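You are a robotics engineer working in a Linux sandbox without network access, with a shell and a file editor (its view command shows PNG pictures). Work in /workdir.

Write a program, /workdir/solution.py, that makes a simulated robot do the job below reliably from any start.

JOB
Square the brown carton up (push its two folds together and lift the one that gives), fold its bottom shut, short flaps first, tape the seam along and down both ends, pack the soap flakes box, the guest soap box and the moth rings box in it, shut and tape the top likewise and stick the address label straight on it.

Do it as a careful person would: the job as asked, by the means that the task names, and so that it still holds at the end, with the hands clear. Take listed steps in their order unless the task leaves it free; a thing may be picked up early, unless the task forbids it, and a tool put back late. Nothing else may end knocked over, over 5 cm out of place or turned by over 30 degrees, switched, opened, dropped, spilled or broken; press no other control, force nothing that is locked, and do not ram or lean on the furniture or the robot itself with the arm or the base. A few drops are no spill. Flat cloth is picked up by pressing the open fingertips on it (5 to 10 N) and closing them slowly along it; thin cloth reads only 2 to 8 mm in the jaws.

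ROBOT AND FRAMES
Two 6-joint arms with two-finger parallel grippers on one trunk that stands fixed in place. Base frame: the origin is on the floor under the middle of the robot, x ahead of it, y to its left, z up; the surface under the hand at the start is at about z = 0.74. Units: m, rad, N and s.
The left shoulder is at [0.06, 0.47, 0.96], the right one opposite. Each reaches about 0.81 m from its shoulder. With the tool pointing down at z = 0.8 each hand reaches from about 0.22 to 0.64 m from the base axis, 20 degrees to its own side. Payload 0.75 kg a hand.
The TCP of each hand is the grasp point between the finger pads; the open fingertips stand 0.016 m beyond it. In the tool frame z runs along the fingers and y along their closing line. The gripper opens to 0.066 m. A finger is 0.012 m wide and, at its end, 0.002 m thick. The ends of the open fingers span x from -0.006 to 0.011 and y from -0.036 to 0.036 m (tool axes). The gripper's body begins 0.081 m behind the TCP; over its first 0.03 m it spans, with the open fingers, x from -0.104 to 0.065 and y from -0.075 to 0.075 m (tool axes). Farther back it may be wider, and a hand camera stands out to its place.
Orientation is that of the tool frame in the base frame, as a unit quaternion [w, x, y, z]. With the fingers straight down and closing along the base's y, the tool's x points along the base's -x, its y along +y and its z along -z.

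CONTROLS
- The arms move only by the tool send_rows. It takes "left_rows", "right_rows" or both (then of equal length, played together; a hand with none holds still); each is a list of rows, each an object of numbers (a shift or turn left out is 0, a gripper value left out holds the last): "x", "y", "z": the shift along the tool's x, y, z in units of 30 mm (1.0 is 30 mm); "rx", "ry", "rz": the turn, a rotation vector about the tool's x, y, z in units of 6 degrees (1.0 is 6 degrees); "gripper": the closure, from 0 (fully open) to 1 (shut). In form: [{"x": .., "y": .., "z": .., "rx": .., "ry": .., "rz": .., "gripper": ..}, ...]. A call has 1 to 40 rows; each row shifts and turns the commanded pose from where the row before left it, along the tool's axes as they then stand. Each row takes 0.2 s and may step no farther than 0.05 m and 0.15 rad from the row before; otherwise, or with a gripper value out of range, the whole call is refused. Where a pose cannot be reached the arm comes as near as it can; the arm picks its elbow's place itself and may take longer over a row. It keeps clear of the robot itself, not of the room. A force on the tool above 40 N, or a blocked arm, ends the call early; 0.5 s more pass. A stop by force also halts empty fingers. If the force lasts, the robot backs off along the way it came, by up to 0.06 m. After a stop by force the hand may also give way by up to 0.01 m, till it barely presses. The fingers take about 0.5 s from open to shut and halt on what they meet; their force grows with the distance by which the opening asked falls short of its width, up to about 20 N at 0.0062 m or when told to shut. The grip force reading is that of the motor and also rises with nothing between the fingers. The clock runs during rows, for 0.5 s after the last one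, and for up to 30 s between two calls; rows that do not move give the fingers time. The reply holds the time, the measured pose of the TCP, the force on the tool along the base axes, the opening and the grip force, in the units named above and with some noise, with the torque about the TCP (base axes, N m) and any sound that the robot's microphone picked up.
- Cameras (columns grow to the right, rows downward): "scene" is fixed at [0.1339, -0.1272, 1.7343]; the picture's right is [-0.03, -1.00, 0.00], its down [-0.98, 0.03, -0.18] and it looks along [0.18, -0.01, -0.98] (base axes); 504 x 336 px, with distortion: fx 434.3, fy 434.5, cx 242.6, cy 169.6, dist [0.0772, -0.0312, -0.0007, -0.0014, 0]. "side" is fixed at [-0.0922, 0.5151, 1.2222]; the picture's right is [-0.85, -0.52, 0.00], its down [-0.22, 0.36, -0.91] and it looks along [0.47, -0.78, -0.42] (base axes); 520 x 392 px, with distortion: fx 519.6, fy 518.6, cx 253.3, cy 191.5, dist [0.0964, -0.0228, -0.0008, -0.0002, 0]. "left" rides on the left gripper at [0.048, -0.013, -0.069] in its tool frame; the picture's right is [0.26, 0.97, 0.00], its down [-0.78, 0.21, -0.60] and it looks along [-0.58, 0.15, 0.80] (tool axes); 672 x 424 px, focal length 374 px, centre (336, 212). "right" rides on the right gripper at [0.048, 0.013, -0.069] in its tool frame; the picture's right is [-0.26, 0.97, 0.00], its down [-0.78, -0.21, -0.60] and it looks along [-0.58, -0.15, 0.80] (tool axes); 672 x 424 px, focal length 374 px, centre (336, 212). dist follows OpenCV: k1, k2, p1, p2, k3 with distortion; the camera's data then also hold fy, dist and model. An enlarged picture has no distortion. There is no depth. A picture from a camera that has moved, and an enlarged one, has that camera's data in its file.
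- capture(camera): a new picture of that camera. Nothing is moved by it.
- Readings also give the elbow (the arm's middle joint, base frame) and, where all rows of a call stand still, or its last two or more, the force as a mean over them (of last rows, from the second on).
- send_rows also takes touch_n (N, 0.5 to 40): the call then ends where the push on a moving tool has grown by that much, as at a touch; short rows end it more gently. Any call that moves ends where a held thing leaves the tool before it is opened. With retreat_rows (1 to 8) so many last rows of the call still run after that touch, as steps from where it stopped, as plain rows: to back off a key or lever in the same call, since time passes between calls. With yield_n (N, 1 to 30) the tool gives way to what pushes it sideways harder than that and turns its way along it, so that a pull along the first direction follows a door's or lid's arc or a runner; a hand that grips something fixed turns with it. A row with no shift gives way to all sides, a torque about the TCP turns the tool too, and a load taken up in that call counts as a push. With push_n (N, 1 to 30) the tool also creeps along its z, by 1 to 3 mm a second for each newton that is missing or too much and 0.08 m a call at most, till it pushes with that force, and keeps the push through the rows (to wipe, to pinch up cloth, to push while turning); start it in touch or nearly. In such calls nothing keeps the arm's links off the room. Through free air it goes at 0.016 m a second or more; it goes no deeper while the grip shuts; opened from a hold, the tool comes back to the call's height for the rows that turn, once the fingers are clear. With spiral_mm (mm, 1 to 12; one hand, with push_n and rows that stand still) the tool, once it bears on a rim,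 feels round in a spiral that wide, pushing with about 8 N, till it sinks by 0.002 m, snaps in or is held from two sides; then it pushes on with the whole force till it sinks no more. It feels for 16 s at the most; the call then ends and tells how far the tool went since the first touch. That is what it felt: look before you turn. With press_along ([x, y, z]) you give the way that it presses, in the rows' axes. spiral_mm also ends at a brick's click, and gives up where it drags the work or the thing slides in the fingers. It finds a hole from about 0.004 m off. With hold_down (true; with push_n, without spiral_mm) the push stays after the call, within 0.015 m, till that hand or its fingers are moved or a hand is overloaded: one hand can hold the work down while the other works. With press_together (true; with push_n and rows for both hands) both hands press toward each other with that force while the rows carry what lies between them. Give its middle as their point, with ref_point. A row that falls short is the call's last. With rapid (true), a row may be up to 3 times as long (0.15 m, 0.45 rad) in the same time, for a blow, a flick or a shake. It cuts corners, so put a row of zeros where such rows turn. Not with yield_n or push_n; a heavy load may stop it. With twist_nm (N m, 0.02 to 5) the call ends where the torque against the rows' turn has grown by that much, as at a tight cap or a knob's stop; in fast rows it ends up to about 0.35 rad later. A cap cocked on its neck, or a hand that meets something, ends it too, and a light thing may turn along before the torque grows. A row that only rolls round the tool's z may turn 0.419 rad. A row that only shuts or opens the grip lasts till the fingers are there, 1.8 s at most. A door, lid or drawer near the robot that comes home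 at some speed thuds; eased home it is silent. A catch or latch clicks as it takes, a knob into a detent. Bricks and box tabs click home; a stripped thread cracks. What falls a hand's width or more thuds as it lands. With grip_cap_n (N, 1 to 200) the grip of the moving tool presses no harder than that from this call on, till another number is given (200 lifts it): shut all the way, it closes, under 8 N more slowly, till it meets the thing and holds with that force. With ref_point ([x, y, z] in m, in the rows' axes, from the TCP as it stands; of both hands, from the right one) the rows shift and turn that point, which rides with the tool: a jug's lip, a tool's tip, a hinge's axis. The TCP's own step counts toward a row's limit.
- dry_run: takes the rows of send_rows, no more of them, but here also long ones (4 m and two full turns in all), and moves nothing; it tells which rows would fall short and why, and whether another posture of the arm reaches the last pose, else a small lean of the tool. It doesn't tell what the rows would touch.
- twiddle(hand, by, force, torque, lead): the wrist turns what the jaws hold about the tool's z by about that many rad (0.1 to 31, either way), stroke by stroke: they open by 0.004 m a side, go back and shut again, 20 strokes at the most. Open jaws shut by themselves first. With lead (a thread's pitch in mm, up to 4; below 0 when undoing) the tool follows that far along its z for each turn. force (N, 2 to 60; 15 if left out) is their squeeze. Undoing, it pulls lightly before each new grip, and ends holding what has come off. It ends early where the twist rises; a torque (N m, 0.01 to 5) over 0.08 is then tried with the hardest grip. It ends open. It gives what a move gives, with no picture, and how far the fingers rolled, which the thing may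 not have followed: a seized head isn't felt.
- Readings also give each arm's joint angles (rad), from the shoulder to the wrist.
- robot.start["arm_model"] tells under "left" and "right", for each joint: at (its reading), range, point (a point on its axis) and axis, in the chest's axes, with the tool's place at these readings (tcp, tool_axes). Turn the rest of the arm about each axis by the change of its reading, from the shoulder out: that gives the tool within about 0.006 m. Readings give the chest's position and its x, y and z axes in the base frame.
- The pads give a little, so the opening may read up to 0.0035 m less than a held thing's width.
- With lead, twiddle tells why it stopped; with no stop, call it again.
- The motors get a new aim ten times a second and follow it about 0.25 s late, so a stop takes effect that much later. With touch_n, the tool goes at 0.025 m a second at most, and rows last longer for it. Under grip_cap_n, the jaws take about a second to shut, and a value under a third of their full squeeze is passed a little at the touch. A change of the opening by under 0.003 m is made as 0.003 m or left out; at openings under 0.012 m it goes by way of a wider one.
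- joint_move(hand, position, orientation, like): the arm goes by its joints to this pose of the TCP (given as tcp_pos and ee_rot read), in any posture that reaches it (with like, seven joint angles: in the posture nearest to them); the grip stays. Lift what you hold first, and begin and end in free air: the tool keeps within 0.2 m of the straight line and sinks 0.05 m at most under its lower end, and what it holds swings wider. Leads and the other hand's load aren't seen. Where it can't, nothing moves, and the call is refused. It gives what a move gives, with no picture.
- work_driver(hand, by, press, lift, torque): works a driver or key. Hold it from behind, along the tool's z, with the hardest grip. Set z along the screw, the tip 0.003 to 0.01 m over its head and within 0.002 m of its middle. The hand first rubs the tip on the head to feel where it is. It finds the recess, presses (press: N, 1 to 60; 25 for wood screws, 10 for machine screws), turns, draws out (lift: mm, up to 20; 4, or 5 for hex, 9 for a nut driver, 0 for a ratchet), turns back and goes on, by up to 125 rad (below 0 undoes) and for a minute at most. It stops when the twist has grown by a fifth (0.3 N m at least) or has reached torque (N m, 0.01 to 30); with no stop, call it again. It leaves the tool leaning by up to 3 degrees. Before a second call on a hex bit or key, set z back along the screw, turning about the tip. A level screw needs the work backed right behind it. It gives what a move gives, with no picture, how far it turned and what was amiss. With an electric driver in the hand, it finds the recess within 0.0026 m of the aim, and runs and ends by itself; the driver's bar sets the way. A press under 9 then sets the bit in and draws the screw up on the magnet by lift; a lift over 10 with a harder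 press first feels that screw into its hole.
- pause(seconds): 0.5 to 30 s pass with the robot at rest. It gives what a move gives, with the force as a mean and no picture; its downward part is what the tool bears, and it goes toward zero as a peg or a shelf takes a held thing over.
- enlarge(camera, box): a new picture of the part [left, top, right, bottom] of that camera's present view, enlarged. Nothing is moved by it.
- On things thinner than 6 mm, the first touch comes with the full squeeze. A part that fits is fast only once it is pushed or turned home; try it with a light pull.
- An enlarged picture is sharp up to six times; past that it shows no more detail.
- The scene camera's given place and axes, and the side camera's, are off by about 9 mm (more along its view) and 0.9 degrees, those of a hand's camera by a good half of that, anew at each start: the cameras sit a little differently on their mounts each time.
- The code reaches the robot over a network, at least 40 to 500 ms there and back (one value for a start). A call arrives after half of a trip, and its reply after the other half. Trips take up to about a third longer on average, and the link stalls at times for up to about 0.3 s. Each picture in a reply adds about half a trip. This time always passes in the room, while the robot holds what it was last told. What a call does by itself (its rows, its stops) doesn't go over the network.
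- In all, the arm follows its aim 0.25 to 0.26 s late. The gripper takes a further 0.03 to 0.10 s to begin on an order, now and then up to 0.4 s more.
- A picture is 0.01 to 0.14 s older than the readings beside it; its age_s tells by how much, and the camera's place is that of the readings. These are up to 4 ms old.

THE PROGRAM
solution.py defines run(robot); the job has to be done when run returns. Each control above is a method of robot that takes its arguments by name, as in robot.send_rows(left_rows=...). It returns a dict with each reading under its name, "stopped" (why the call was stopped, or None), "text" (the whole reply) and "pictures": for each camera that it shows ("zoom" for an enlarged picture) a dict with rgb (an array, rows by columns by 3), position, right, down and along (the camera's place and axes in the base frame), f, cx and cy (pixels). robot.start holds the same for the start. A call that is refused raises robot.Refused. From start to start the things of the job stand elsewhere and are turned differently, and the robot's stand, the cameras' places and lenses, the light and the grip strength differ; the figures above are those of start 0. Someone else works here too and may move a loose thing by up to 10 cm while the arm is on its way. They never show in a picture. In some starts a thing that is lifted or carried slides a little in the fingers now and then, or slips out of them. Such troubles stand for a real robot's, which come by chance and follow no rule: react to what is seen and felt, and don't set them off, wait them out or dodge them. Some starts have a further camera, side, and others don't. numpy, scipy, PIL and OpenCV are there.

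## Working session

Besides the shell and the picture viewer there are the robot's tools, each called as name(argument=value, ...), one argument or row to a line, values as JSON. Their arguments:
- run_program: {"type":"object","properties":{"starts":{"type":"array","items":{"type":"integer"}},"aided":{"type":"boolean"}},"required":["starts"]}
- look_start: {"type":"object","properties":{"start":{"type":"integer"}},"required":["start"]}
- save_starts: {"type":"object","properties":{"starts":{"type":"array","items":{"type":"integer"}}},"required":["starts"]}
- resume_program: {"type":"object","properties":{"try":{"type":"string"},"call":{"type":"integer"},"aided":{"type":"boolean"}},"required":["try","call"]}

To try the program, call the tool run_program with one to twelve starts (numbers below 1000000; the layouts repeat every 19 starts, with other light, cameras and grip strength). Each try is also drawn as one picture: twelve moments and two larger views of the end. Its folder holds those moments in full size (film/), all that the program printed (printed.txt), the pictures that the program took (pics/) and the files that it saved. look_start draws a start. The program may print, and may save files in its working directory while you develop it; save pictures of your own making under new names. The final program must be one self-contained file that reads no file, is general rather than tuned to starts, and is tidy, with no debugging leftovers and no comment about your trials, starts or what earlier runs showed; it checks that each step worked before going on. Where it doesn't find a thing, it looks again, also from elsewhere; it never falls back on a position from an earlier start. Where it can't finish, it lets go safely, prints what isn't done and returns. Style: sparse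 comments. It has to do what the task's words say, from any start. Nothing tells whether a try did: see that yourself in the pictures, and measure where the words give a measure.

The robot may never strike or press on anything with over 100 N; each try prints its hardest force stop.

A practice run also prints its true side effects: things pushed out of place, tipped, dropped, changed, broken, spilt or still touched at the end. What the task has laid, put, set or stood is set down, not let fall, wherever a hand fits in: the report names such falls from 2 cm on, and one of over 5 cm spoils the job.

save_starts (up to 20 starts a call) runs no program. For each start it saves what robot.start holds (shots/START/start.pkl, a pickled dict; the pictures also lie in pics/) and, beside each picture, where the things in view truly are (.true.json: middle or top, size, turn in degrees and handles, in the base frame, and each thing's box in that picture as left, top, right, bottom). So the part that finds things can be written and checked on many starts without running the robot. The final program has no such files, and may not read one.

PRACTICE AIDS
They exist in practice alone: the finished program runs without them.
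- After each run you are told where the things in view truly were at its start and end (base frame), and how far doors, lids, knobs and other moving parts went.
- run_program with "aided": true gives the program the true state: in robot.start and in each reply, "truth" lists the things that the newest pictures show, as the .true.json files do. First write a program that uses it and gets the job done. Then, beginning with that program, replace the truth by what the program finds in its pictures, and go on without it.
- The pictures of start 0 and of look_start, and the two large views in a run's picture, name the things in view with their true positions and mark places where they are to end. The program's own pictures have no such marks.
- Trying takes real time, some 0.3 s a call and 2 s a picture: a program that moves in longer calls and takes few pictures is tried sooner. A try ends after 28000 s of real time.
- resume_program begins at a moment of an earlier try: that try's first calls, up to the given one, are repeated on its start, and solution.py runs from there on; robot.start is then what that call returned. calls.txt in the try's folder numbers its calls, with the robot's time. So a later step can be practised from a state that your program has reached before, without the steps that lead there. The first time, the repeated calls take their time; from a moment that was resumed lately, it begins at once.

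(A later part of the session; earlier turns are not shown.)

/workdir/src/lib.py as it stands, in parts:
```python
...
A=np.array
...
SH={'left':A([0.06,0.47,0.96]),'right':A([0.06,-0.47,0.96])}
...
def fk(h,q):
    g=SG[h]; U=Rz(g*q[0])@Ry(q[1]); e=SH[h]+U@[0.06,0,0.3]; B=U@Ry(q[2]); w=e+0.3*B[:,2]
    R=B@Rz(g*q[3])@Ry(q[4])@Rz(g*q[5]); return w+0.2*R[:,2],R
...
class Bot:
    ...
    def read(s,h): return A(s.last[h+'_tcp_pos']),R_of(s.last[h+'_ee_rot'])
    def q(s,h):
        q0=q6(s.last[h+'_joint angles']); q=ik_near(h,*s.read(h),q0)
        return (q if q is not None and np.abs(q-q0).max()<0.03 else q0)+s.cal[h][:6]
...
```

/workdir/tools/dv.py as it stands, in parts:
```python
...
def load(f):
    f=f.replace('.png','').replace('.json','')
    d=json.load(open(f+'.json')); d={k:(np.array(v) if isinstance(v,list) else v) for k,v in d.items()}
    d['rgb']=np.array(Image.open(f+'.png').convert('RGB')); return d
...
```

run_program(
  starts=[6,15,3],
  aided=true,
)

```text
start 6: the program ran to its end; ended at 67 s after 50 calls; force stops 0; side effects: none; picture: runs/025_start6/film.png
truly, at the start (base frame, m): brown carton middle [0.375, -0.055, 0.742], turned -94.0 degrees; soap flakes box middle [0.381, 0.119, 0.77], turned -148.0 degrees; brown carton inside top [0.333, -0.052, 0.818], turned -94.0 degrees; guest soap box middle [0.365, 0.24, 0.76], turned 172.0 degrees; moth rings box middle [0.243, 0.165, 0.771], turned -102.0 degrees; address label middle [0.513, 0.165, 0.815], turned -86.0 degrees; brown carton left wall middle [0.377, -0.025, 0.748], turned to 2.0 degrees (shut 90.0, open 0.0); brown carton left bottom flap middle [0.295, -0.02, 0.748], turned to 0.0 degrees (shut 90.0, open 0.0); brown carton front bottom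 flap middle [0.289, -0.05, 0.742], turned to 0.0 degrees (shut 90.0, open 0.0); brown carton back wall middle [0.366, -0.205, 0.751], turned to 178.0 degrees (shut 90.0, open 0.0); brown carton left top flap middle [0.46, -0.031, 0.748], turned to 0.0 degrees (shut 90.0, open 0.0); brown carton back bottom flap middle [0.279, -0.199, 0.751], turned to 0.0 degrees (shut 90.0, open 0.0); brown carton front top flap middle [0.462, -0.061, 0.742], turned to 0.0 degrees (shut 90.0, open 0.0); brown carton right wall middle [0.364, -0.235, 0.744], turned to 2.0 degrees (shut 90.0, open 0.0); brown carton back top flap middle [0.452, -0.211, 0.751], turned to 0.0 degrees (shut 90.0, open 0.0); brown carton right bottom flap middle [0.281, -0.229, 0.744], turned to -0.0 degrees (shut 90.0, open 0.0)
truly, at the end (base frame, m): brown carton middle [0.375, -0.055, 0.742], turned -94.0 degrees; soap flakes box middle [0.381, 0.119, 0.77], turned -148.0 degrees; brown carton inside top [0.333, -0.052, 0.818], turned -94.0 degrees; guest soap box middle [0.365, 0.24, 0.76], turned 172.0 degrees; moth rings box middle [0.243, 0.165, 0.771], turned -102.0 degrees; address label middle [0.513, 0.165, 0.815], turned -86.0 degrees; red tape gun middle [0.376, -0.464, 0.769], turned 2.0 degrees; label feeder middle [0.538, 0.167, 0.777], turned -86.0 degrees; brown carton right bottom flap middle [0.281, -0.229, 0.744], turned to -0.0 degrees (shut 90.0, open 0.0); brown carton right wall middle [0.364, -0.235, 0.744], turned to 2.0 degrees (shut 90.0, open 0.0); brown carton back bottom flap middle [0.279, -0.199, 0.751], turned to 0.0 degrees (shut 90.0, open 0.0); brown carton back wall middle [0.366, -0.205, 0.751], turned to 178.0 degrees (shut 90.0, open 0.0); brown carton right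 top flap middle [0.446, -0.24, 0.744], turned to -0.0 degrees (shut 90.0, open 0.0); brown carton back top flap middle [0.452, -0.211, 0.751], turned to 0.0 degrees (shut 90.0, open 0.0); brown carton left wall middle [0.377, -0.025, 0.748], turned to 2.0 degrees (shut 90.0, open 0.0); brown carton left bottom flap middle [0.295, -0.02, 0.748], turned to 0.0 degrees (shut 90.0, open 0.0)
truly, parts that move: brown carton left wall turns from 90 (shut) to 0 (open) degrees: 2 at the start, 2 to 2 on the way, 2 at the end; brown carton left bottom flap turns from 90 (shut) to 0 (open) degrees: 0 at the start, 0 to 0 on the way, 0 at the end; brown carton front bottom flap turns from 90 (shut) to 0 (open) degrees: 0 at the start, 0 to 0 on the way, 0 at the end; brown carton back wall turns from 90 (shut) to 0 (open) degrees: 178 at the start, 178 to 178 on the way, 178 at the end; brown carton left top flap turns from 90 (shut) to 0 (open) degrees: 0 at the start, 0 to 0 on the way, 0 at the end; brown carton back bottom flap turns from 90 (shut) to 0 (open) degrees: 0 at the start, 0 to 0 on the way, 0 at the end; brown carton front top flap turns from 90 (shut) to 0 (open) degrees: 0 at the start, 0 to 0 on the way, 0 at the end; brown carton right wall turns from 90 (shut) to 0 (open) degrees: 2 at the start, 2 to 2 on the way, 2 at the end

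start 15: the program ran to its end; ended at 70 s after 50 calls; force stops 0; side effects: none; picture: runs/025_start15/film.png
truly, at the start (base frame, m): brown carton middle [0.433, -0.082, 0.742], turned -91.0 degrees; soap flakes box middle [0.406, 0.098, 0.77], turned -177.0 degrees; brown carton inside top [0.391, -0.082, 0.818], turned -91.0 degrees; guest soap box middle [0.454, 0.224, 0.76], turned -83.0 degrees; moth rings box middle [0.334, 0.135, 0.771], turned -84.0 degrees; address label middle [0.548, 0.181, 0.815], turned -94.0 degrees; brown carton left bottom flap middle [0.351, -0.051, 0.748], turned to 0.0 degrees (shut 90.0, open 0.0); brown carton front bottom flap middle [0.346, -0.081, 0.742], turned to 0.0 degrees (shut 90.0, open 0.0); brown carton back bottom flap middle [0.345, -0.231, 0.751], turned to 0.0 degrees (shut 90.0, open 0.0); brown carton left wall middle [0.433, -0.052, 0.748], turned to 2.0 degrees (shut 90.0, open 0.0); brown carton back wall middle [0.431, -0.232, 0.751], turned to 178.0 degrees (shut 90.0, open 0.0); brown carton right bottom flap middle [0.349, -0.261, 0.744], turned to -0.0 degrees (shut 90.0, open 0.0); brown carton right wall middle [0.431, -0.262, 0.744], turned to 2.0 degrees (shut 90.0, open 0.0); brown carton left top flap middle [0.516, -0.053, 0.748], turned to 0.0 degrees (shut 90.0, open 0.0); brown carton front top flap middle [0.519, -0.083, 0.742], turned to 0.0 degrees (shut 90.0, open 0.0); brown carton back top flap middle [0.518, -0.233, 0.751], turned to 0.0 degrees (shut 90.0, open 0.0)
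truly, at the end (base frame, m): brown carton middle [0.433, -0.082, 0.742], turned -91.0 degrees; soap flakes box middle [0.406, 0.098, 0.77], turned -177.0 degrees; brown carton inside top [0.391, -0.082, 0.818], turned -91.0 degrees; guest soap box middle [0.454, 0.224, 0.76], turned -83.0 degrees; moth rings box middle [0.334, 0.135, 0.771], turned -84.0 degrees; address label middle [0.548, 0.181, 0.815], turned -94.0 degrees; brown carton right bottom flap middle [0.349, -0.261, 0.744], turned to -0.0 degrees (shut 90.0, open 0.0); brown carton back bottom flap middle [0.345, -0.231, 0.751], turned to 0.0 degrees (shut 90.0, open 0.0); brown carton right wall middle [0.431, -0.262, 0.744], turned to 2.0 degrees (shut 90.0, open 0.0); label feeder middle [0.574, 0.179, 0.777], turned -94.0 degrees; brown carton back wall middle [0.431, -0.232, 0.751], turned to 178.0 degrees (shut 90.0, open 0.0); red tape gun middle [0.48, -0.522, 0.769], turned -15.0 degrees; brown carton right top flap middle [0.514, -0.263, 0.744], turned to -0.0 degrees (shut 90.0, open 0.0); brown carton left bottom flap middle [0.351, -0.051, 0.748], turned to 0.0 degrees (shut 90.0, open 0.0); brown carton back top flap middle [0.518, -0.233, 0.751], turned to 0.0 degrees (shut 90.0, open 0.0); brown carton left wall middle [0.433, -0.052, 0.748], turned to 2.0 degrees (shut 90.0, open 0.0)
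truly, parts that move: brown carton left bottom flap turns from 90 (shut) to 0 (open) degrees: 0 at the start, 0 to 0 on the way, 0 at the end; brown carton front bottom flap turns from 90 (shut) to 0 (open) degrees: 0 at the start, 0 to 0 on the way, 0 at the end; brown carton back bottom flap turns from 90 (shut) to 0 (open) degrees: 0 at the start, 0 to 0 on the way, 0 at the end; brown carton left wall turns from 90 (shut) to 0 (open) degrees: 2 at the start, 2 to 2 on the way, 2 at the end; brown carton back wall turns from 90 (shut) to 0 (open) degrees: 178 at the start, 178 to 178 on the way, 178 at the end; brown carton right bottom flap turns from 90 (shut) to 0 (open) degrees: -0 at the start, -0 to -0 on the way, -0 at the end; brown carton right wall turns from 90 (shut) to 0 (open) degrees: 2 at the start, 2 to 2 on the way, 2 at the end; brown carton left top flap turns from 90 (shut) to 0 (open) degrees: 0 at the start, 0 to 0 on the way, 0 at the end

start 3: the program ran to its end; ended at 65 s after 50 calls; force stops 0; side effects: none; picture: runs/025_start3/film.png
truly, at the start (base frame, m): soap flakes box middle [0.317, 0.153, 0.77], turned -96.0 degrees; brown carton inside top [0.272, -0.063, 0.818], turned -81.0 degrees; guest soap box middle [0.281, 0.281, 0.76], turned 80.0 degrees; moth rings box middle [0.222, 0.181, 0.771], turned -79.0 degrees; address label middle [0.473, 0.24, 0.815], turned -116.0 degrees; brown carton left wall middle [0.309, -0.027, 0.748], turned to 2.0 degrees (shut 90.0, open 0.0); brown carton left top flap middle [0.39, -0.014, 0.748], turned to 0.0 degrees (shut 90.0, open 0.0); brown carton front top flap middle [0.399, -0.044, 0.742], turned to 0.0 degrees (shut 90.0, open 0.0); brown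 carton left bottom flap middle [0.227, -0.04, 0.748], turned to 0.0 degrees (shut 90.0, open 0.0); brown carton front bottom flap middle [0.228, -0.07, 0.742], turned to 0.0 degrees (shut 90.0, open 0.0); brown carton back wall middle [0.336, -0.205, 0.751], turned to 178.0 degrees (shut 90.0, open 0.0); brown carton back top flap middle [0.422, -0.192, 0.751], turned to 0.0 degrees (shut 90.0, open 0.0); brown carton right wall middle [0.341, -0.235, 0.744], turned to 2.0 degrees (shut 90.0, open 0.0); brown carton back bottom flap middle [0.251, -0.218, 0.751], turned to 0.0 degrees (shut 90.0, open 0.0); brown carton right top flap middle [0.422, -0.222, 0.744], turned to -0.0 degrees (shut 90.0, open 0.0); label feeder middle [0.496, 0.229, 0.777], turned -116.0 degrees
truly, at the end (base frame, m): soap flakes box middle [0.317, 0.153, 0.77], turned -96.0 degrees; brown carton inside top [0.272, -0.063, 0.818], turned -81.0 degrees; guest soap box middle [0.281, 0.281, 0.76], turned 80.0 degrees; moth rings box middle [0.222, 0.181, 0.771], turned -79.0 degrees; address label middle [0.473, 0.24, 0.815], turned -116.0 degrees; label feeder middle [0.496, 0.229, 0.777], turned -116.0 degrees; red tape gun middle [0.434, -0.437, 0.769], turned -20.0 degrees; brown carton right bottom flap middle [0.26, -0.247, 0.744], turned to -0.0 degrees (shut 90.0, open 0.0); brown carton right wall middle [0.341, -0.235, 0.744], turned to 2.0 degrees (shut 90.0, open 0.0); brown carton back bottom flap middle [0.251, -0.218, 0.751], turned to 0.0 degrees (shut 90.0, open 0.0); brown carton back wall middle [0.336, -0.205, 0.751], turned to 178.0 degrees (shut 90.0, open 0.0); brown carton right top flap middle [0.422, -0.222, 0.744], turned to -0.0 degrees (shut 90.0, open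 0.0); brown carton back top flap middle [0.422, -0.192, 0.751], turned to 0.0 degrees (shut 90.0, open 0.0); brown carton left top flap middle [0.39, -0.014, 0.748], turned to 0.0 degrees (shut 90.0, open 0.0); brown carton left wall middle [0.309, -0.027, 0.748], turned to 2.0 degrees (shut 90.0, open 0.0); brown carton front top flap middle [0.399, -0.044, 0.742], turned to 0.0 degrees (shut 90.0, open 0.0)
truly, parts that move: brown carton left wall turns from 90 (shut) to 0 (open) degrees: 2 at the start, 2 to 2 on the way, 2 at the end; brown carton left top flap turns from 90 (shut) to 0 (open) degrees: 0 at the start, 0 to 0 on the way, 0 at the end; brown carton front top flap turns from 90 (shut) to 0 (open) degrees: 0 at the start, 0 to 0 on the way, 0 at the end; brown carton left bottom flap turns from 90 (shut) to 0 (open) degrees: 0 at the start, 0 to 0 on the way, 0 at the end; brown carton front bottom flap turns from 90 (shut) to 0 (open) degrees: 0 at the start, 0 to 0 on the way, 0 at the end; brown carton back wall turns from 90 (shut) to 0 (open) degrees: 178 at the start, 178 to 178 on the way, 178 at the end; brown carton back top flap turns from 90 (shut) to 0 (open) degrees: 0 at the start, 0 to 0 on the way, 0 at the end; brown carton right wall turns from 90 (shut) to 0 (open) degrees: 2 at the start, 2 to 2 on the way, 2 at the end
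```

```bash
cd /workdir && ls && cat src/lib.py
```

```text
cal_dev.json
pics
runs
shots
solution.py
src
start0
tools
view
import numpy as np, json, pickle, cv2, math
from scipy.spatial.transform import Rotation as Ro
np.set_printoptions(precision=4,suppress=True,linewidth=160)
A=np.array
def R_of(q): return Ro.from_quat([q[1],q[2],q[3],q[0]]).as_matrix()
def rot(axis,deg):
    a=A(axis,float); return Ro.from_rotvec(a/np.linalg.norm(a)*np.radians(deg)).as_matrix()
def unit(v): v=A(v,float); return v/np.linalg.norm(v)
def frame(z,y):
    z=unit(z); y=A(y,float); y=unit(y-z*(y@z)); return np.column_stack([np.cross(y,z),y,z])
def frame_x(z,x):
    z=unit(z); x=A(x,float); x=unit(x-z*(x@z)); return np.column_stack([x,np.cross(z,x),z])
def sin(d): return math.sin(math.radians(d))
def cos(d): return math.cos(math.radians(d))
DOWN=np.diag([-1.,1,-1]); X,Y,Z=np.eye(3)
SH={'left':A([0.06,0.47,0.96]),'right':A([0.06,-0.47,0.96])}
SG={'left':-1,'right':1}
LO=A([-3.054,-1.815,0.035,-3.054,-1.8326,-3.054]); HI=A([3.054,1.2217,3.1067,3.054,2.199,3.054])
def Rz(a): c,s=math.cos(a),math.sin(a); return A([[c,-s,0],[s,c,0],[0,0,1.]])
def Ry(a): c,s=math.cos(a),math.sin(a); return A([[c,0,s],[0,1.,0],[-s,0,c]])
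def q6(q): return A([q[0],q[1],q[3],q[4],q[5],q[6]])
def fk(h,q):
    g=SG[h]; U=Rz(g*q[0])@Ry(q[1]); e=SH[h]+U@[0.06,0,0.3]; B=U@Ry(q[2]); w=e+0.3*B[:,2]
    R=B@Rz(g*q[3])@Ry(q[4])@Rz(g*q[5]); return w+0.2*R[:,2],R
def ik(h,p,R,flip=False):
    g=SG[h]; w=p-0.2*R[:,2]-SH[h]; a=math.atan2(w[1],w[0]); r=math.hypot(w[0],w[1]); d=math.hypot(r,w[2]); L=math.hypot(.06,.3)
    if d>L+0.3-1e-4 or d<0.03: return None
    q2=math.atan2(r,w[2])-math.acos((L*L+d*d-.09)/(2*L*d))-math.atan2(.06,.3)
    q3=math.pi-math.acos((L*L+.09-d*d)/(2*L*.3))+math.atan2(.06,.3)
    M=(Rz(a)@Ry(q2+q3)).T@R; f=-1 if flip else 1
    q5=f*math.acos(np.clip(M[2,2],-1,1)); q4=math.atan2(f*M[1,2],f*M[0,2]); q7=math.atan2(f*M[2,1],-f*M[2,0])
    return A([g*a,q2,q3,g*q4,q5,g*q7])
def ik_near(h,p,R,q0):
    c=[ik(h,p,R,f) for f in (0,1)]
    if c[0] is None: return None
    c=[q0+(q-q0+np.pi)%(2*np.pi)-np.pi for q in c]
    return min(c,key=lambda q:np.abs(q-q0).sum())
def okq(q,m=0.05): return q is not None and np.all(q>LO+m) and np.all(q<HI-m)
CAM={'left':(A([0.048,-0.013,-0.069]),A([[0.26,0.97,0],[-0.78,0.21,-0.6],[-0.58,0.15,0.8]]).T),
     'right':(A([0.048,0.013,-0.069]),A([[-0.26,0.97,0],[-0.78,-0.21,-0.6],[-0.58,-0.15,0.8]]).T)}
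def look(h,eye,at,xhint):
    t,C=CAM[h]; R=frame_x(unit(A(at)-eye),xhint)
    ax=np.cross(unit(C[:,2]),Z); R=R@Ro.from_rotvec(unit(ax)*math.acos(unit(C[:,2])[2])).as_matrix()
    return A(eye)-R@t,R
def quat(R): x,y,z,w=Ro.from_matrix(R).as_quat(); return [float(w),float(x),float(y),float(z)]
def proj(pic,P):
    P=np.atleast_2d(P)-pic['position']; x=P@pic['right']/(P@pic['along']); y=P@pic['down']/(P@pic['along'])
    if 'dist' in pic:
        k1,k2,p1,p2,k3=pic['dist']; r2=x*x+y*y; g=1+k1*r2+k2*r2*r2
        x,y=x*g+2*p1*x*y+p2*(r2+2*x*x),y*g+p1*(r2+2*y*y)+2*p2*x*y
    return np.column_stack([pic['cx']+pic['f']*x,pic['cy']+pic.get('fy',pic['f'])*y])
def lerp(a,b,n):
    w=Ro.from_matrix(a[1].T@b[1]).as_rotvec()
    return [(a[0]+(b[0]-a[0])*k/n,a[1]@Ro.from_rotvec(w*k/n).as_matrix()) for k in range(1,n+1)]
def tip(P,R,y=0): return A(P,float)-R@[0.003,y,0.016],R
class Counted:
    def __init__(s,r,b): s.r=r; s.b=b; s.Refused=r.Refused
    def __getattr__(s,k):
        def f(**kw):
            r=getattr(s.r,k)(**kw); s.b.n+=1; open('texts.txt','a').write(f'--- {s.b.n} {k}\n'+r['text']+'\n'); return r
        return f
class Bot:
    def __init__(s,robot,cal):
        s.r=Counted(robot,s); s.n=0; s.states={}; s.mem={}; s.last=robot.start; s.truth={}; s.cal={h:A(v) for h,v in cal.items()}
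        s.note(s.last)
        if 'left_tcp_pos' not in s.last: s.note(s.r.pause(seconds=0.5))
        s.cmd={}; s.goal={}; s.qg={}; s.bias={}; s.log=[]
        for h in SH: s.sync(h)
        if RESUME:
            n,d=pickle.loads(RESUME); s.n+=n; s.cmd,s.goal,s.qg,s.bias,s.mem,T=d; s.truth={**T,**s.truth}
        global BOT; BOT=s
    def mark(s,tag):
        s.note(s.r.pause(seconds=0.5)); s.states[tag]=(s.n,pickle.loads(pickle.dumps((s.cmd,s.goal,s.qg,s.bias,s.mem,s.truth)))); print('MARK',tag,s.n)
        pickle.dump(s.states,open('states.pkl','wb'))
    def sync(s,h):
        s.cmd[h]=s.read(h); s.goal[h]=s.pose(h); s.qg[h]=s.q(h); s.bias[h]=np.zeros(3)
    def note(s,r):
        if 'left_tcp_pos' in r: s.last=r
        if r.get('stopped') and not getattr(s,'inplay',0):
            print('STOP idle',r['stopped'])
            for h in SH: s.sync(h)
        for t in r.get('truth',[]) or []: s.truth[t['name']]=t
        return r
    def read(s,h): return A(s.last[h+'_tcp_pos']),R_of(s.last[h+'_ee_rot'])
    def q(s,h):
        q0=q6(s.last[h+'_joint angles']); q=ik_near(h,*s.read(h),q0)
        return (q if q is not None and np.abs(q-q0).max()<0.03 else q0)+s.cal[h][:6]
    def pose(s,h): return fk(h,s.q(h))
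    def force(s,h): return A(s.last[h+'_wrist_force'])
    def play(s,paths,grips={},**kw):
        n=max(len(p) for p in paths.values())
        paths={h:list(p)+[p[-1]]*(n-len(p)) for h,p in paths.items()}
        for i in range(0,n,40):
            a={}
            for h,path in paths.items():
                rows=[]
                for P,Q in path[i:i+40]:
                    q=ik_near(h,P+s.bias[h],Q,s.qg[h])
                    if not okq(q,0): raise RuntimeError(f'unreachable {h} {P} {q}')
                    s.qg[h]=q; p,R=fk(h,q-s.cal[h][:6]); p0,R0=s.cmd[h]
                    row=dict(zip(('x','y','z','rx','ry','rz'),map(float,[*R0.T@(p-p0)/0.03,*np.degrees(Ro.from_matrix(R0.T@R).as_rotvec())/6])))
                    if h in grips: row['gripper']=float(grips[h])
                    rows.append(row); s.cmd[h]=(p,R); s.goal[h]=(P,Q)
                a[h+'_rows']=rows
            s.inplay=1; r=s.note(s.r.send_rows(**a,**kw)); s.inplay=0
            extra=[l for l in r['text'].split('\n') if not l.startswith(('left_','right_','chest','clock','left joints','right joints','stops so far','stopped in'))]
            if extra: print('TEXT',[l[:200] for l in extra])
            short=[h for h in paths if h+' hand out of reach' in r['text']]
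            for h in short: s.sync(h)
            if short: r['stopped']=r['stopped'] or 'short'
            if r['stopped']:
                print('STOP',r['stopped'][:90])
                for h in paths: s.sync(h)
                break
        return r
    def move(s,step=0.04,turn=0.13,grips={},kw={},**goals):
        n=1
        for h,(p,R) in goals.items():
            p0,R0=s.goal[h]
            n=max(n,math.ceil(np.linalg.norm(p-p0)/step),math.ceil(Ro.from_matrix(R0.T@R).magnitude()/turn))
        return s.play({h:lerp(s.goal[h],(A(p,float),R),n) for h,(p,R) in goals.items()},grips,**kw)
    def by(s,h,d,**kw): return s.move(**{h:(s.goal[h][0]+d,s.goal[h][1])},**kw)
    def grip(s,h,g,**kw): return s.play({h:[s.goal[h]]},{h:g},**kw)
    def jmove(s,**goals):
        qs={}
        for h,g in goals.items():
            if len(g)==6: q=A(g)
            else:
                q=ik(h,*g)
                if not okq(q,0): raise RuntimeError(f'unreachable {h} {g[0]} {q}')
            qs[h]=q; s.bias[h]=np.zeros(3)
        n=1
        while True:
            paths={h:[fk(h,s.qg[h]+(q-s.qg[h])*k/n) for k in range(n+1)] for h,q in qs.items()}
            if all(np.linalg.norm(a[0]-b[0])<0.036 and Ro.from_matrix(a[1].T@b[1]).magnitude()<0.12 for p in paths.values() for a,b in zip(p,p[1:])): break
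            n+=1
        return s.play({h:p[1:] for h,p in paths.items()})
    def settle(s,*hs,n=3,tol=0.0012):
        for k in range(n):
            e={h:s.goal[h][0]-s.pose(h)[0] for h in hs}
            if all(np.linalg.norm(v)<tol for v in e.values()): break
            for h in hs: s.bias[h]=s.bias[h]+e[h]
            s.play({h:[s.goal[h]] for h in hs})
    def rep(s,h,tag=''):
        p,R=s.pose(h); c,C=s.goal[h]
        print(f"{tag} {h[0]} t={s.last['clock']} p={p.round(3)} e={((p-c)*1000).round(0)} r={np.degrees(Ro.from_matrix(R@C.T).as_rotvec()).round(1)} F={s.force(h)} w={s.last[h+'_width']} g={s.last[h+'_grasp_force']}")
    def cap(s,c): return s.note(s.r.capture(camera=c))['pictures'][c]
    def zoom(s,c,box):
        W,H={'scene':(504,336),'side':(520,392)}.get(c,(672,424))
        box=A(box,float); box[[0,2]]+=max(0,-box[0])-max(0,box[2]-W); box[[1,3]]+=max(0,-box[1])-max(0,box[3]-H)
        return s.note(s.r.enlarge(camera=c,box=[int(b) for b in box]))['pictures']['zoom']
    def zat(s,c,P,r):
        if not hasattr(s,'cams'): s.cams={}
        if c not in s.cams: s.cams[c]=s.cap(c)
        pic=s.cams[c]; u,v=proj(pic,P)[0]; k=min(160,r*pic['f']/np.linalg.norm(P-pic['position']))
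        return s.zoom(c,[u-1.4*k,v-k,u+1.4*k,v+k])
def st(b,tag='',cams=('scene',),at=None,r=0.2):
    T={}
    for c in cams:
        if at is not None and c in('scene','side'): b.zat(c,A(at),r)
        else: b.cap(c)
    for t in b.note(b.r.pause(seconds=0.5))['truth']: T[t['name']]=t
    c=T.get('brown carton') or {}
    T={n:t for n,t in T.items() if n not in('brown carton left wall','brown carton back wall') or 'brown carton right wall' not in T}
    i=T.get('brown carton inside') or {}
    print(tag,'| C',c.get('centre'),c.get('yaw'),c.get('tilt'),'| in',i.get('top'),i.get('yaw'),'|',' '.join(f"{''.join(w[0] for w in n.split()[2:4]).upper()}={t['now']:.1f}" for n,t in sorted(T.items()) if 'now' in t))
    return T
def cframe(b):
    t=b.truth['brown carton inside']; Q=rot(Z,t['yaw']); O=A(t['top'])+Q@[0,0.042,0]; O[2]=0.74
    return O,Q
```

```bash
cd /workdir && cat src/e4.py && cat src/e3.py && cat src/box.py && cat src/gun.py && cat tools/mk.py && ls runs
```

```text
def run(robot):
    b=Bot(robot,CAL); b.cal={h:np.zeros(12) for h in SH}
    for h in SH: b.sync(h)
    rng=np.random.default_rng(1); log=[]
    def rec():
        log.append({h:dict(qc=b.qg[h].copy(),q=b.q(h),F=b.force(h),M=A(b.last[h+'_moment'])) for h in SH})
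    b.move(left=(A([0.35,0.3,1.0]),DOWN),right=(A([0.35,-0.3,1.0]),DOWN))
    for k in range(14):
        g={}
        for h in SH:
            s=-SG[h]
            while 1:
                p=A([rng.uniform(0.25,0.42),s*rng.uniform(0.17,0.45),rng.uniform(0.93,1.1)]); R=rot(rng.normal(size=3),rng.uniform(0,35))@DOWN
                q=ik(h,p,R)
                if okq(q,0.2) and q[4]>0.4: break
            g[h]=q
        b.jmove(**g); rec()
        if k%2==0: b.note(b.r.pause(seconds=1.0)); rec()
        for a in (0.008,0.03):
            d={h:rng.choice([-1,1],6)*a for h in SH}
            b.jmove(**{h:b.qg[h]+d[h] for h in SH}); rec()
    pickle.dump(log,open('fric.pkl','wb'))
def run(robot):
    b=Bot(robot,CAL)
    b.cap('scene'); O,Q=cframe(b); ex,ey=Q[:,0],Q[:,1]
    P=lambda x,y,z: O+Q@[x,y,z]
    look_=lambda t,c=('side',): st(b,t,c,P(0.1,-0.05,0.04),0.17)
    if STAGE=='slid':
        RL=frame(-Z*cos(25)+ex*sin(25),-ex); RR=frame(-Z*cos(17)-ex*sin(17),-ex)
        def F(x,y,z): return tip(P(x,y,z),RR)
        b.move(left=tip(P(0.11,-0.025,0.06),RL),right=F(0.268,-0.108,0.06))
        b.move(left=tip(P(0.11,-0.025,0.03),RL),right=F(0.268,-0.108,0.015),step=0.02); b.settle('left','right')
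        b.move(left=tip(P(0.11,-0.025,-0.003),RL),right=F(0.266,-0.108,0.002),step=0.01); b.rep('left'); b.rep('right')
        def G(a): return F(0.24,-0.05-0.058*cos(a),0.003+0.058*sin(a)+np.interp(a,[0,20],[0,0.01]))
        b.move(right=G(0),step=0.005); b.rep('right'); th=0
        for t in (10,20,40,70,100):
            b.play({'right':[G(a) for a in np.linspace(th,t,5)[1:]]}); th=t; b.rep('right'); look_(f'a{t}')
        b.by('right',0.035*ex,step=0.01); look_('back'); b.move(right=(b.goal['right'][0]+0.06*Z,RR),left=(b.goal['left'][0]+0.12*Z,RL)); look_('free',('side','scene'))
        b.mark('flap')
def park(b,name,P):
    t=b.truth[name]; c=A(t['centre']); a=(t['yaw']+90)%180-90
    if abs(t['size'][0]-t['size'][1])<0.002: a=(a+45)%90-45+90
    y=rot(Z,a)[:,0]; y=y if y[1]>0 else -y
    R=frame(-Z,y); p=c.copy(); p[2]=0.74+t['size'][2]-0.012
    b.jmove(left=(p+0.1*Z,R)); b.grip('left',0); b.move(left=(p+0.04*Z,R)); b.settle('left'); b.move(left=(p,R),step=0.02)
    b.grip('left',1,kw={}) if 0 else b.grip('left',1,grip_cap_n=8); b.rep('left','held')
    b.by('left',0.09*Z); q=A([*P,p[2]]); b.move(left=(q+0.09*Z,DOWN)); b.move(left=(q,DOWN),step=0.02); b.grip('left',0); b.by('left',0.1*Z)
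def gun(b,tag,pic=True):
    p,R=b.pose('right')
    if pic: b.zat('side',p+R[:,2]*0.17,0.14)
    g=b.truth.get('red tape gun')
    if g is None: b.cap('right'); g=b.truth['red tape gun']
    c=R.T@(A(g['centre'])-p)*1000; h=R.T@(A(g['handles'][0])-p)*1000; d=c-h
    sw=math.degrees(math.atan2(-d[0],d[2])); ip=math.degrees(math.atan2(d[1],math.hypot(d[0],d[2])))-10.6
    print(tag,'in tool: h',h.round(0),'swing',round(sw,1),'inplane',round(ip,1))
    b.mem['gun']=(sw,h/1000)
    return sw
def gun_at(b,P,phi,pull=-Y):
    sw,h=b.mem['gun']; S=rot(Y,-sw)
    R=frame(-Z*cos(phi)-pull*sin(phi),-pull*cos(phi)+Z*sin(phi))@S.T
    return A(P)-R@(h+S@[0,-0.035,0.2345]),R
def take_gun(b,G,yaw):
    Q=rot(Z,yaw)
    R=frame_x(-Z,Q[:,0]*-1); p=G+Q@[-0.088,-0.0175,0.008]
    b.jmove(right=(p+0.15*Z,R)); b.move(right=(p+0.06*Z,R)); b.settle('right') 
    b.move(right=(p,R),step=0.02); b.settle('right')
    b.grip('right',1)
    def arc(a): return p+Q[:,0]*0.235*(1-cos(a))+Z*(0.235*sin(a)-0.029*(1-cos(a))),R
    b.play({'right':[arc(a) for a in np.linspace(0,80,14)[1:]]})
    p=A([0.47,-0.48,1.02]); a=gun(b,'align')+4
    b.move(right=(p,rot(Y,-a)@DOWN),turn=0.06)
    b.move(right=(A([0.38,-0.45,1.08]),DOWN),turn=0.1); gun(b,'vertical')
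import sys,json,pickle,glob,os
# mk.py start[:run:tag] files...
a=sys.argv[1].split(':'); os.chdir('/workdir'); R=None
if len(a)>1:
    d=glob.glob(f'runs/{int(a[1]):03d}_*')[0]; s=pickle.load(open(d+'/states.pkl','rb'))[a[2]]; R=pickle.dumps(s); print('resume',os.path.basename(d),s[0])
open('solution.py','w').write(open('src/lib.py').read()+f"CAL={json.load(open('cal_dev.json'))[a[0]]}\nRESUME={R!r}\nSTAGE={(a[2] if R else None)!r}\n"+''.join(open(f).read() for f in sys.argv[2:]))
002_start12
003_start12
004_start5
005_start5
006_start4
007_start15
007_start6
008_start15
009_start6
010_start6
011_start6
012_start6
013_start6
014_start6
015_start6
016_start6
017_start6
018_start6
019_start6
020_start6
021_start6
022_start6
023_start6
024_start6
025_start15
025_start3
025_start6
```

```bash
cd /workdir && cat > tools/fric.py <<'EOF'
import pickle,sys,numpy as np
sys.path.insert(0,'src')
exec(open('src/lib.py').read())
def jac(h,q):
    p,R=fk(h,q); J=np.zeros((6,6))
    for i in range(6):
        d=q.copy(); d[i]+=1e-5; p2,R2=fk(h,d); J[:3,i]=(p2-p)/1e-5; J[3:,i]=Ro.from_matrix(R2@R.T).as_rotvec()/1e-5
    return J
for run in ('025_start6','025_start15','025_start3'):
    L=pickle.load(open(f'runs/{run}/fric.pkl','rb'))
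    for h in SH:
        e=A([l[h]['qc']-l[h]['q'] for l in L]); tau=A([jac(h,l[h]['q']).T@np.r_[l[h]['F'],l[h]['M']] for l in L])
        print(run,h)
        if run=='025_start6' and h=='left':
            for i,l in enumerate(L[:24]):
                dq=l[h]['qc']-L[i-1][h]['qc'] if i else np.zeros(6)
                print((dq*1000).round(0),(e[i]*1000).round(1),tau[i].round(2))
        for i in range(6):
            k=np.polyfit(e[:,i],tau[:,i],1); print('  j',i,'K',k.round(2),'res',np.std(tau[:,i]-np.polyval(k,e[:,i])).round(3),'e range',(np.percentile(e[:,i],[5,50,95])*1000).round(1))
EOF
python3 tools/fric.py
```

```text
025_start6 left
[0. 0. 0. 0. 0. 0.] [ 2.  13.2  5.  -3.8  5.1  6.3] [-0.07 -0.72 -0.56  0.04 -0.04  0.01]
[0. 0. 0. 0. 0. 0.] [  8.4   7.3   2.5 -10.6  -2.7  12.6] [ 0.41 -0.29  0.06  0.21  0.01  0.  ]
[-8. -8. -8. -8.  8. -8.] [  9.9  -1.7  -5.2 -17.   -1.1  10.6] [ 0.41  0.14  1.59 -0.1   0.67  0.01]
[-30.  30. -30. -30. -30. -30.] [  7.9   6.5 -10.6 -19.1  -7.4  10.9] [0.81 0.19 2.22 0.08 1.55 0.01]
[ 765.  291. -422. -188.  232.  494.] [  3.8  15.  -12.5  -7.2  10.9   7.4] [ 0.59  0.68  2.62  0.04  1.18 -0.04]
[ 8.  8. -8.  8.  8. -8.] [  3.7  15.5 -13.7  -2.8  12.2  -2.5] [ 0.27  0.16  2.3  -0.22  1.3  -0.03]
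[ 30.  30. -30. -30.  30.  30.] [  2.7  13.1 -10.1  -7.1  10.    4.5] [ 0.58  0.71  2.4   0.11  1.   -0.03]
[-113.  -89.  129.  166. -401.   49.] [  0.3 -28.   10.4   2.6  -7.3  11. ] [-0.49 -0.08 -2.87  0.12 -1.85 -0.03]
[0. 0. 0. 0. 0. 0.] [  3.6 -27.    7.1  -4.   -4.6  11. ] [-0.46  0.37 -1.84  0.01 -1.41 -0.01]
[8. 8. 8. 8. 8. 8.] [  8.  -18.1   8.7  -5.6   3.4   9.1] [-0.49 -0.07 -2.11  0.03 -1.65 -0.01]
[ 30. -30.  30.  30.  30. -30.] [  6.6 -27.1   7.4  -0.    6.8   1.7] [-0.75 -0.12 -2.77  0.09 -2.07 -0.03]
[-215. -209.  149. -345.  -91.  -80.] [  2.5 -22.2  -1.3 -18.6   7.5   9.7] [-0.32 -0.07 -2.41 -0.08 -1.4   0.04]
[ 8. -8.  8. -8.  8. -8.] [  6.  -23.8   2.6 -12.6   8.8   4.7] [-0.01  0.06 -2.32  0.04 -1.79  0.03]
[-30.  30.  30.  30. -30. -30.] [-0.9  7.   3.1 -4.1  3.4 -1.1] [ 0.15 -0.68 -1.43  0.05 -0.41  0.04]
[ 197. -210.  205.   36.   11.  214.] [  4.  -16.5   6.2  -2.9   6.7   9.2] [-0.22 -0.14 -2.35 -0.12 -1.53 -0.01]
[0. 0. 0. 0. 0. 0.] [  4.  -15.3   4.2  -2.9   7.5   9.2] [-0.2  -0.14 -2.36 -0.09 -1.57 -0.  ]
[ 8. -8. -8.  8. -8.  8.] [  8.3 -17.3  -5.4  -4.3   0.1  10.7] [-0.02  0.58  0.   -0.14 -0.29 -0.05]
[ 30. -30. -30. -30. -30. -30.] [  9.  -15.4 -11.2 -10.8  -4.2   0.9] [-0.02  1.36  1.35  0.03  0.29  0.03]
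[-337. -111. -142. -188.  235. -771.] [  9.  -11.1 -20.4 -17.2  13.9   5. ] [ 0.13  1.23  1.14  0.25 -0.29  0.03]
[-8.  8.  8. -8.  8.  8.] [  9.5  -3.7  -8.9 -15.3  14.2  13.1] [ 0.09  0.35 -0.42  0.12 -0.72  0.03]
[-30. -30.  30. -30.  30.  30.] [ 12.   -7.4  -7.6 -20.1  20.9  21.5] [ 0.4   0.   -2.29  0.01 -1.7  -0.  ]
[ 772.  132. -133. -166. -152. 1261.] [ 11.   24.5 -20.4  -7.3   0.6  10.4] [-0.39  0.38  2.25  0.27  1.51 -0.02]
[0. 0. 0. 0. 0. 0.] [  8.3  21.9 -17.7  -6.1   2.3   7.2] [-0.41  0.13  1.86  0.2   1.38  0.02]
[ 8. -8.  8.  8.  8. -8.] [ 4.2 13.2 -8.6  2.4  8.7 -4.5] [-0.16  0.24  0.41 -0.12  0.06 -0.08]
  j 0 K [ 2.01 -0.06] res 0.361 e range [-3.9  4.2 15.7]
  j 1 K [-2.34  0.34] res 0.645 e range [-25.7   0.4  21.8]
  j 2 K [-190.98   -0.75] res 1.257 e range [-19.9  -5.7   7.3]
  j 3 K [-1.4   0.04] res 0.171 e range [-18.9  -6.6   2.7]
  j 4 K [-33.55   0.16] res 1.245 e range [-8.1  3.4 13.2]
  j 5 K [-0.87  0.  ] res 0.03 e range [-5.9  7.7 17.6]
025_start6 right
  j 0 K [0.98 0.05] res 0.213 e range [-0.4  4.5 11.1]
  j 1 K [1.31 0.26] res 0.692 e range [-17.7  10.4  18. ]
  j 2 K [-201.17   -0.67] res 0.828 e range [-19.   -7.1   7.2]
  j 3 K [-1.    0.02] res 0.157 e range [-18.8 -10.9   0.7]
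  j 4 K [42.48  0.08] res 1.188 e range [-6.   2.8 11.1]
  j 5 K [-0.86  0.01] res 0.026 e range [-1.8  7.7 16. ]
025_start15 left
  j 0 K [ 3.88 -0.07] res 0.353 e range [-4.7  2.5 10.7]
  j 1 K [-6.38  0.22] res 0.513 e range [-27.4   1.7  18.1]
  j 2 K [-176.38   -0.54] res 0.922 e range [-16.6  -2.4   7.9]
  j 3 K [-5.02  0.  ] res 0.182 e range [-16.1  -5.3   1.7]
  j 4 K [ 2.85 -0.02] res 1.147 e range [-8.7  3.1  9. ]
  j 5 K [-1.23  0.01] res 0.031 e range [-5.7  4.7 12.4]
025_start15 right
  j 0 K [ 3.63 -0.02] res 0.287 e range [-2.2  3.3 12.7]
  j 1 K [-6.98  0.18] res 0.554 e range [-15.6   7.8  20. ]
  j 2 K [-167.25   -0.42] res 1.292 e range [-15.3  -2.3   6.3]
  j 3 K [-4.13 -0.02] res 0.139 e range [-17.6  -6.9   2.4]
  j 4 K [-32.42   0.17] res 1.084 e range [-7.3  1.6 11.5]
  j 5 K [0.03 0.  ] res 0.033 e range [-2.8  5.3 16.7]
025_start3 left
  j 0 K [-16.7   -0.14] res 0.36 e range [-6.9 -0.6  9. ]
  j 1 K [-10.17   0.21] res 0.558 e range [-27.6   2.7  17. ]
  j 2 K [-175.25   -0.45] res 1.034 e range [-14.   -2.7   9.5]
  j 3 K [-9.07 -0.  ] res 0.166 e range [-10.    2.2  11.1]
  j 4 K [-13.49  -0.02] res 1.102 e range [-6.9 -0.   8.7]
  j 5 K [-0.25  0.  ] res 0.027 e range [-11.5  -0.1   7.2]
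025_start3 right
  j 0 K [3.21 0.  ] res 0.224 e range [-2.6  4.7 11.7]
  j 1 K [1.66 0.12] res 0.538 e range [-11.4  16.4  26.4]
  j 2 K [-163.96   -1.13] res 0.943 e range [-23.   -8.    3.9]
  j 3 K [-3.56 -0.02] res 0.136 e range [-18.8  -8.5   4.4]
  j 4 K [-6.45  0.17] res 1.039 e range [-8.6  3.1 11.9]
  j 5 K [-0.25 -0.  ] res 0.028 e range [-4.9  5.7 16.1]
```

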